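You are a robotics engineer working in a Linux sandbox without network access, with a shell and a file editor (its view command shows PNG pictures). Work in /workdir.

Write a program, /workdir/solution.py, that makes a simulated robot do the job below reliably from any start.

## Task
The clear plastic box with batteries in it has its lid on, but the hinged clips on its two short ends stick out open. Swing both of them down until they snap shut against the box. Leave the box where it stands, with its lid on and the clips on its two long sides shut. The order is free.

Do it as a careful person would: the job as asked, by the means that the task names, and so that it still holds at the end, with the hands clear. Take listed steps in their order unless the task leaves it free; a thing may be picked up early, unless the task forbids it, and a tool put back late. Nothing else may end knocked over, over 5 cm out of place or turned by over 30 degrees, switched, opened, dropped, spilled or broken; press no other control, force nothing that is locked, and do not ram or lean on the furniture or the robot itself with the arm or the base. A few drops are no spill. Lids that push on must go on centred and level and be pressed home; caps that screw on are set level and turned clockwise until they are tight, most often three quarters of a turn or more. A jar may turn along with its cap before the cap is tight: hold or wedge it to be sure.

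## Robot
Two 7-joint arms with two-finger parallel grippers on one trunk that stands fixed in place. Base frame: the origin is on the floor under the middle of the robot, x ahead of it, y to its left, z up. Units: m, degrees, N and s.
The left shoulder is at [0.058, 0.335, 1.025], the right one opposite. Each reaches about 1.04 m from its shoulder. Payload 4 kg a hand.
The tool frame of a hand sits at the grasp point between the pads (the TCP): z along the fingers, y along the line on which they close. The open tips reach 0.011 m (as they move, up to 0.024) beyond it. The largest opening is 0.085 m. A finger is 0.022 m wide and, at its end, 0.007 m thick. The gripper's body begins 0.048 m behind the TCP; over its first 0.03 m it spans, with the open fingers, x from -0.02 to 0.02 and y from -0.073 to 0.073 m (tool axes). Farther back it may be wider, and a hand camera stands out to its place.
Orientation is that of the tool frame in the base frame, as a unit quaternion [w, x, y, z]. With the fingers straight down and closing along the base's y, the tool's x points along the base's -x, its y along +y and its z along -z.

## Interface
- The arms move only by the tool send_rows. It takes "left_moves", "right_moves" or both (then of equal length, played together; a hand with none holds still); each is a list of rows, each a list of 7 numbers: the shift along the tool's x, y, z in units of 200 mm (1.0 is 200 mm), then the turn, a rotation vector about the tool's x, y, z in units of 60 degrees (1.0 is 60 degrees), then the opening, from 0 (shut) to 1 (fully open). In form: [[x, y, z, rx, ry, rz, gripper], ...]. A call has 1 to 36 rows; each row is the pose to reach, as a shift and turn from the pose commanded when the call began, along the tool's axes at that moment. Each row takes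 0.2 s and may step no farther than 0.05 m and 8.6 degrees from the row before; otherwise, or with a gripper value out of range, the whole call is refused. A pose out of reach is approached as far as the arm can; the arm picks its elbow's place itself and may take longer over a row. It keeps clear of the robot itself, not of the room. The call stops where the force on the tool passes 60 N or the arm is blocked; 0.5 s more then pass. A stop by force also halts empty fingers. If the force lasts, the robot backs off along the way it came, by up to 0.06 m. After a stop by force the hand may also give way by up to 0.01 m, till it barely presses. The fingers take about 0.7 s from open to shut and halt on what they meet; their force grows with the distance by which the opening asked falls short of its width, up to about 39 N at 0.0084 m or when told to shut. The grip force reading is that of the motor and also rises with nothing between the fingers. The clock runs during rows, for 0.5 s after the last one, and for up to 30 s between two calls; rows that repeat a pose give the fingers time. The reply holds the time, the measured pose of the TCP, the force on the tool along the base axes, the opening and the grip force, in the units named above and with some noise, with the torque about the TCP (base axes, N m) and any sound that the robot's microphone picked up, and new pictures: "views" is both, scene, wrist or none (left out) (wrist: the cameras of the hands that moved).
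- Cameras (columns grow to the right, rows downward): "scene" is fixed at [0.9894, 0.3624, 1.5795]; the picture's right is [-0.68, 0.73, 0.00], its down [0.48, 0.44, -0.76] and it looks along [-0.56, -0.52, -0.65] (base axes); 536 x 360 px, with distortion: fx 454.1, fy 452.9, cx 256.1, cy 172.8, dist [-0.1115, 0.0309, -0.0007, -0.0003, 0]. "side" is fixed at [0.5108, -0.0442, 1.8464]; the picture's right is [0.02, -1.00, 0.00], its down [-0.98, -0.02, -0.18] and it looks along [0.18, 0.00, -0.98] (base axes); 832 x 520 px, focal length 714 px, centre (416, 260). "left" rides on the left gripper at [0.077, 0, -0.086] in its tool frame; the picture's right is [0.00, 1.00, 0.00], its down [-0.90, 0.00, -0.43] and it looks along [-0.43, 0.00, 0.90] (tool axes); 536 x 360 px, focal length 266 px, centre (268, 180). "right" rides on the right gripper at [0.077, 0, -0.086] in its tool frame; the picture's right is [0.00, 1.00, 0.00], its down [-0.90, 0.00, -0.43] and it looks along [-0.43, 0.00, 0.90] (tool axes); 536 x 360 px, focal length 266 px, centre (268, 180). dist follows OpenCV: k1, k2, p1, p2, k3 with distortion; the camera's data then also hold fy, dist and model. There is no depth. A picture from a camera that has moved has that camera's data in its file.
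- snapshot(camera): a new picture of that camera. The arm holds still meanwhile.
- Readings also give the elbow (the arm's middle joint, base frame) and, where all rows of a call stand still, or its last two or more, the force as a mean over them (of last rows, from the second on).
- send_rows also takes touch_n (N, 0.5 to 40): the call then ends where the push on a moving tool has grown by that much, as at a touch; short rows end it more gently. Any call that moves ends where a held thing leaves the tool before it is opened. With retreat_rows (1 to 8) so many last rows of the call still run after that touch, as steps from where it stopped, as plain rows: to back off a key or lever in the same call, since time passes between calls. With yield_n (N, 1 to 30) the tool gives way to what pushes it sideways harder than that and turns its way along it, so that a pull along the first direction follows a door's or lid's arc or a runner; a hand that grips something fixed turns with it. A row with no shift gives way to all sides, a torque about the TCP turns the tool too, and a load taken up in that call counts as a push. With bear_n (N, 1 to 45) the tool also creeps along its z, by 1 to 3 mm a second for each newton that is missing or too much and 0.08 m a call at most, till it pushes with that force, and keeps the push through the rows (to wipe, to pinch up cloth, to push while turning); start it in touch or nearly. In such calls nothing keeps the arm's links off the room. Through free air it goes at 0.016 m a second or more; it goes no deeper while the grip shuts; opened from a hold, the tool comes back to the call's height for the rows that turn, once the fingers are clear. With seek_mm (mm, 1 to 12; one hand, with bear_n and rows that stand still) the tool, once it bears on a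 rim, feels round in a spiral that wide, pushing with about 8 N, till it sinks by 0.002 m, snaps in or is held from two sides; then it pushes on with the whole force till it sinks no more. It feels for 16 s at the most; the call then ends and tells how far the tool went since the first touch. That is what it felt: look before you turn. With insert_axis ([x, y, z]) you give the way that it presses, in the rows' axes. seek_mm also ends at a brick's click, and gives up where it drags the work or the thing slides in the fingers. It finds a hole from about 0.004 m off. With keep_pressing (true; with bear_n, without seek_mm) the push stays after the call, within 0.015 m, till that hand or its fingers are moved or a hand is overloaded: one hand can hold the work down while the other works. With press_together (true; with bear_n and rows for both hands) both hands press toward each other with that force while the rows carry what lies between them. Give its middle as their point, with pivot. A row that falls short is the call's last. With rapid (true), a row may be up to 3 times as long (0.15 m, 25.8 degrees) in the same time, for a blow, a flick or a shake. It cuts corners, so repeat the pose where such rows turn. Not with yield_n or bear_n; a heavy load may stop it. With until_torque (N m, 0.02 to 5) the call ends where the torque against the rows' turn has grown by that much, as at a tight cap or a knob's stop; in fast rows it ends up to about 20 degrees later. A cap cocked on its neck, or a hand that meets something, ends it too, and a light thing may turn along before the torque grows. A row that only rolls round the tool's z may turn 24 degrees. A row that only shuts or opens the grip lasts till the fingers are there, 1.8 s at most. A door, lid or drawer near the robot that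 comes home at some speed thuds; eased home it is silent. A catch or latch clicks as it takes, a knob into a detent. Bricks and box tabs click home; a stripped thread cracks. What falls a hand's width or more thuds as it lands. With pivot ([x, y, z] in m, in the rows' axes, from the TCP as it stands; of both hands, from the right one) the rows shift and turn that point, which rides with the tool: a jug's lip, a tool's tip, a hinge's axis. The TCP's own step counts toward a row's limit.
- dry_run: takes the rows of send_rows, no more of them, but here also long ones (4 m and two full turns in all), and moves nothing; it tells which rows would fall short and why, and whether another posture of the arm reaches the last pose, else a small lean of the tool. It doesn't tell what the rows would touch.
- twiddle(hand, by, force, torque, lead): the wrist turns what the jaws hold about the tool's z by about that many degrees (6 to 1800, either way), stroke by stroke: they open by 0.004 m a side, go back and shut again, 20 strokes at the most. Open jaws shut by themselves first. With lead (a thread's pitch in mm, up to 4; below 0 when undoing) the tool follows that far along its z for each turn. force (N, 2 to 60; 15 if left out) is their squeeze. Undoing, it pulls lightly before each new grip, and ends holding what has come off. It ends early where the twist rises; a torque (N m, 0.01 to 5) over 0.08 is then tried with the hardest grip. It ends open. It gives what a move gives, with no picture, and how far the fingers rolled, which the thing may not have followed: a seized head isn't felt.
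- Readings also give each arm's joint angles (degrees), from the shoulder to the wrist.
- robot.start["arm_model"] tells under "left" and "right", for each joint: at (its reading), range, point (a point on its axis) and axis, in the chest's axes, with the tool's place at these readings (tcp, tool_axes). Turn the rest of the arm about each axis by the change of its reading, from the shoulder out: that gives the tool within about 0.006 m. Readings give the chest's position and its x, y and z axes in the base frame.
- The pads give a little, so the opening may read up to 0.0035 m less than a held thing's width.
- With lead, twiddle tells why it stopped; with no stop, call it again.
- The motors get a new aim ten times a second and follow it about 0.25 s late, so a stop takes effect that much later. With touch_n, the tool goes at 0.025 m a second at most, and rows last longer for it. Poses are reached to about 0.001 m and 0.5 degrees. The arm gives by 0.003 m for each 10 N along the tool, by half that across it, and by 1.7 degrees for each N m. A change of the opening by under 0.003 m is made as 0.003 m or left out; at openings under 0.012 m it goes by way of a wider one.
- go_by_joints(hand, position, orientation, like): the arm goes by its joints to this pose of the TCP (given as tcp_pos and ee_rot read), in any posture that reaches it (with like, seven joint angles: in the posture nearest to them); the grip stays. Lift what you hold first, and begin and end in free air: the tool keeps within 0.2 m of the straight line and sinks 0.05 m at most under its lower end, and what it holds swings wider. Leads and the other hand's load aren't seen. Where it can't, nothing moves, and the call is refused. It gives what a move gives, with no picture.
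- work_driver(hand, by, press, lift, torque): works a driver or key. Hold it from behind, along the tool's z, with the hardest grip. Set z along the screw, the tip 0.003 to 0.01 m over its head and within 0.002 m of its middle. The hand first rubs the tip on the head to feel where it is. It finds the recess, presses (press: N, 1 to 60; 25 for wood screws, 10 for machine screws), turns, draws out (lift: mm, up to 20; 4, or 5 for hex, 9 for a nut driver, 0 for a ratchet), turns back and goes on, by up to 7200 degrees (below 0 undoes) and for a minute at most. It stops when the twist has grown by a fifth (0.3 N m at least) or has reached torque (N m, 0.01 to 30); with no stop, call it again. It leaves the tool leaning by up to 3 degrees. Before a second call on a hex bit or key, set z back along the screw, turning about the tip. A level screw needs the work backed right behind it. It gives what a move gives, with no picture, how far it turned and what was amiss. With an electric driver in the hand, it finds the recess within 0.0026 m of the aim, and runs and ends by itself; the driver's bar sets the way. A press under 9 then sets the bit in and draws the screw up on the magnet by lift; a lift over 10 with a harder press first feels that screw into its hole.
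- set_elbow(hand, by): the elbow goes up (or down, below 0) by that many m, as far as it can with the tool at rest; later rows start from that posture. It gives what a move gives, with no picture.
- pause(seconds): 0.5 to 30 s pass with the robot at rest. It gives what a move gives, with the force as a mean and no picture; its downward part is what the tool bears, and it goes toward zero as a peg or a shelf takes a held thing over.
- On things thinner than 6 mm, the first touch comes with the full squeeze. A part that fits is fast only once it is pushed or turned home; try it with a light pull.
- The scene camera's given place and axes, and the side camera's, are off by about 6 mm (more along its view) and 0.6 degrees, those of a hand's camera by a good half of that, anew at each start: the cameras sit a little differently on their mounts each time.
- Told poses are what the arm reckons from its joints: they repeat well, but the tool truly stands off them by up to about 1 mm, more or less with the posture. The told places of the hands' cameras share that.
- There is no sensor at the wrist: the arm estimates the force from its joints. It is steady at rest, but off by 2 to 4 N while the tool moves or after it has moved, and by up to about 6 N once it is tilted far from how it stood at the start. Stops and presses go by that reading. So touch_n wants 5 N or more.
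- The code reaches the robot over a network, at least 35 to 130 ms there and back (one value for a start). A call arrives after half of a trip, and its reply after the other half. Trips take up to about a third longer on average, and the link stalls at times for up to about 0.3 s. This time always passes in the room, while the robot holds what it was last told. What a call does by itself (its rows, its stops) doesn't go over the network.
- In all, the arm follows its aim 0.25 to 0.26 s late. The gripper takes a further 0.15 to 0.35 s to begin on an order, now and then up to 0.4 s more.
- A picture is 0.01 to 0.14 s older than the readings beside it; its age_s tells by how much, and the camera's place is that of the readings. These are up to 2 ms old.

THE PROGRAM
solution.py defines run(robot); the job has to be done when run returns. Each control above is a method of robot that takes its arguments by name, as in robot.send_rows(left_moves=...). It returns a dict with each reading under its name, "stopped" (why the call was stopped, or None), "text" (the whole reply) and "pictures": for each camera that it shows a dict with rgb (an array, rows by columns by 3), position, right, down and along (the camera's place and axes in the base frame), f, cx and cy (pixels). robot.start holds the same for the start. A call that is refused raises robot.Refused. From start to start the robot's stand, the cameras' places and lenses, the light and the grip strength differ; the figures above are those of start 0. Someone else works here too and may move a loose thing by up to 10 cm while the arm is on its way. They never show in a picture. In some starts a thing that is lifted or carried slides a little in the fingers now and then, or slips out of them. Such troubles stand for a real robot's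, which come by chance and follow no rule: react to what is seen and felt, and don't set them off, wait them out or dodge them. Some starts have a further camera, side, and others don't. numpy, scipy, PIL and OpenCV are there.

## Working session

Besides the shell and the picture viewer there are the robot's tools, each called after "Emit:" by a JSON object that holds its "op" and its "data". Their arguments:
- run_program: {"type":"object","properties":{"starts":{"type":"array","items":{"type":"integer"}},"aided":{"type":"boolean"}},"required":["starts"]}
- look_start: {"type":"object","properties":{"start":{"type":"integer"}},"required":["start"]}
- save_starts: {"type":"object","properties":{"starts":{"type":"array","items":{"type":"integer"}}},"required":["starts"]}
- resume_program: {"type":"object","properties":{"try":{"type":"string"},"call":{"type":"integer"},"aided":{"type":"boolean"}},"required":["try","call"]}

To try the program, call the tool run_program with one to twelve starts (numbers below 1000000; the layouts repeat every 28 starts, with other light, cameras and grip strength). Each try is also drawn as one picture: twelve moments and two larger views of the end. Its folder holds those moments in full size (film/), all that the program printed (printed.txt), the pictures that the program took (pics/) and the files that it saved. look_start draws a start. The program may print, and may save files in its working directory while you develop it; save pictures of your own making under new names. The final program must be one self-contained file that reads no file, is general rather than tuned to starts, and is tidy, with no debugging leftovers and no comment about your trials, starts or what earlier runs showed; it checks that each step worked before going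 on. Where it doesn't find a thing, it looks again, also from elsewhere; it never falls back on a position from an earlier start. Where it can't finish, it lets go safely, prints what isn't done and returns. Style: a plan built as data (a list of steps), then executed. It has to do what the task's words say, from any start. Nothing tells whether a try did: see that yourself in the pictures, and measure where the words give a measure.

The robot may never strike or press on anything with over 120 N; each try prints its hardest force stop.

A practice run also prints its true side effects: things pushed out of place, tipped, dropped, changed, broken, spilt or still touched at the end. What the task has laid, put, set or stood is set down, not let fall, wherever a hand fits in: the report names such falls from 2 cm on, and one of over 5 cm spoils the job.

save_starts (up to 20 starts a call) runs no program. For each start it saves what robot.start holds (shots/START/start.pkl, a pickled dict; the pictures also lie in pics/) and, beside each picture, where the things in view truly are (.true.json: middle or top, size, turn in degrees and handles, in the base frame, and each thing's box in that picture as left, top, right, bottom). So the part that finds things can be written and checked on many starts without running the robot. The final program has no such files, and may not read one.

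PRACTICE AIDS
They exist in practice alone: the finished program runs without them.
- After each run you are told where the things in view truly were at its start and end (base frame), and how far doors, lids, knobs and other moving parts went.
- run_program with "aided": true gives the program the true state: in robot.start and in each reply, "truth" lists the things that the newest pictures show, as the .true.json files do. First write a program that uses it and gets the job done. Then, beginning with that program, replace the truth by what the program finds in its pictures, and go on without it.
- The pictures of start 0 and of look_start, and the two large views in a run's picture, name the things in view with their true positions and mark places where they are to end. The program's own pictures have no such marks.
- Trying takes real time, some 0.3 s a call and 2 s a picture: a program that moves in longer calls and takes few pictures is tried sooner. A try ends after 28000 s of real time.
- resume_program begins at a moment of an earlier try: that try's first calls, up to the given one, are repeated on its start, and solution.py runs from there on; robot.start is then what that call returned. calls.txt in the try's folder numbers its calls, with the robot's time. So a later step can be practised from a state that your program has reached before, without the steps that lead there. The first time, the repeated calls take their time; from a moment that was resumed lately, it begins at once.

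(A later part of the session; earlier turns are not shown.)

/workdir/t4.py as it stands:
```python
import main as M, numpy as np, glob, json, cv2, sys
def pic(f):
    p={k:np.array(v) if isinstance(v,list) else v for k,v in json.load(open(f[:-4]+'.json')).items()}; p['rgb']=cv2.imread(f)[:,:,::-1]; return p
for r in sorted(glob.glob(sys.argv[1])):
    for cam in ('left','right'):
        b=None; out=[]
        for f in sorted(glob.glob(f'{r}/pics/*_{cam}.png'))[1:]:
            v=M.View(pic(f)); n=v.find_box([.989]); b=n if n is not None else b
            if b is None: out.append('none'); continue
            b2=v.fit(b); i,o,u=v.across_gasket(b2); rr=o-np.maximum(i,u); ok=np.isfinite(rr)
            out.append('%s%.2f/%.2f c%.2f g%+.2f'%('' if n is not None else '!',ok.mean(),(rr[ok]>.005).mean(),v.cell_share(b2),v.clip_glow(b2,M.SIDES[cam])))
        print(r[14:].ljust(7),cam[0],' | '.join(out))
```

View /workdir/runs/011_start999871/film.png

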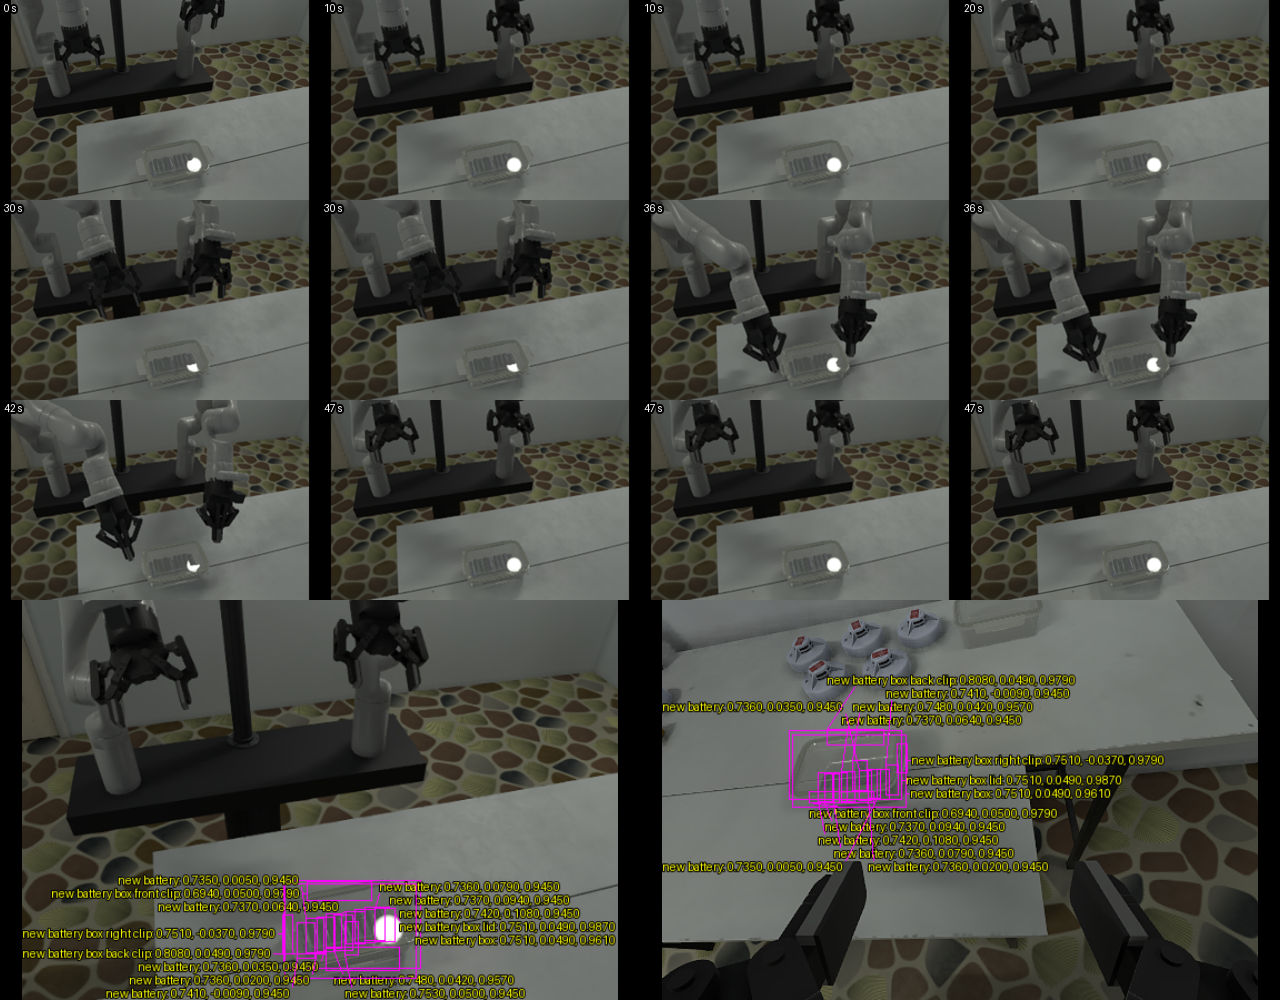

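```bash
cd /workdir && cmp main.py solution.py && echo same; python3 t4.py 'runs/011*' 2>/dev/null | cut -d'|' -f1,2,4
```

```text
same
117     l 1.00/1.00 c0.66 g+0.11 | 1.00/1.00 c0.66 g+0.19 | 1.00/1.00 c0.66 g-0.03
117     r 1.00/1.00 c0.52 g+0.15 | 0.97/1.00 c0.75 g+0.25 | 1.00/1.00 c0.78 g-0.01
123457  l 1.00/1.00 c0.58 g+0.08 | 1.00/1.00 c0.64 g+0.14 | 1.00/1.00 c0.61 g-0.04
123457  r 1.00/0.99 c0.66 g+0.22 | 0.97/1.00 c0.86 g+0.34 | 1.00/1.00 c0.84 g-0.06
15538   l 1.00/0.93 c0.81 g+0.11 | 1.00/1.00 c0.71 g+0.18 | 1.00/1.00 c0.70 g-0.03
15538   r 1.00/1.00 c0.47 g+0.12 | 1.00/1.00 c0.67 g+0.18 | 1.00/1.00 c0.72 g-0.01
263     l 1.00/1.00 c0.57 g+0.08 | 1.00/1.00 c0.61 g+0.11 | 1.00/1.00 c0.63 g-0.04
263     r 1.00/1.00 c0.59 g+0.16 | 1.00/1.00 c0.84 g+0.29 | 1.00/1.00 c0.84 g-0.03
287650  l 1.00/1.00 c0.82 g+0.10 | 1.00/1.00 c0.70 g+0.16 | 1.00/1.00 c0.66 g-0.05
287650  r 1.00/1.00 c0.50 g+0.13 | 1.00/1.00 c0.76 g+0.23 | 1.00/1.00 c0.82 g+0.00
404119  l 1.00/0.96 c0.81 g+0.18 | 1.00/1.00 c0.84 g+0.24 | 1.00/1.00 c0.84 g-0.04
404119  r 1.00/1.00 c0.61 g+0.09 | 1.00/1.00 c0.69 g+0.14 | 1.00/1.00 c0.68 g-0.01
4810    l 1.00/0.98 c0.53 g+0.11 | 1.00/1.00 c0.64 g+0.14 | 1.00/1.00 c0.62 g-0.04
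4810    r 1.00/1.00 c0.62 g+0.19 | 1.00/1.00 c0.81 g+0.30 | 1.00/1.00 c0.83 g-0.02
66021   l 1.00/1.00 c0.79 g+0.16 | 0.97/1.00 c0.83 g+0.26 | 1.00/1.00 c0.82 g-0.04
66021   r 1.00/1.00 c0.66 g+0.11 | 1.00/1.00 c0.66 g+0.21 | 1.00/1.00 c0.67 g+0.00
7725    l 1.00/0.99 c0.79 g+0.17 | 1.00/1.00 c0.79 g+0.21 | 1.00/1.00 c0.80 g-0.03
7725    r 1.00/0.99 c0.55 g+0.11 | 1.00/1.00 c0.68 g+0.17 | 1.00/1.00 c0.70 g-0.02
777003  l 1.00/1.00 c0.84 g+0.16 | 1.00/1.00 c0.81 g+0.18 | 1.00/1.00 c0.80 g-0.05
777003  r 1.00/1.00 c0.59 g+0.07 | 1.00/1.00 c0.64 g+0.16 | 1.00/1.00 c0.71 g+0.00
90214   l 1.00/0.93 c0.75 g+0.13 | 1.00/1.00 c0.66 g+0.18 | 1.00/1.00 c0.62 g-0.05
90214   r 1.00/1.00 c0.51 g+0.16 | 1.00/1.00 c0.71 g+0.23 | 1.00/1.00 c0.74 g+0.00
999871  l 1.00/1.00 c0.56 g+0.08 | 1.00/1.00 c0.69 g+0.13 | 1.00/1.00 c0.71 g-0.05
999871  r 1.00/1.00 c0.67 g+0.16 | 1.00/1.00 c0.85 g+0.27 | 1.00/1.00 c0.85 g-0.01
```

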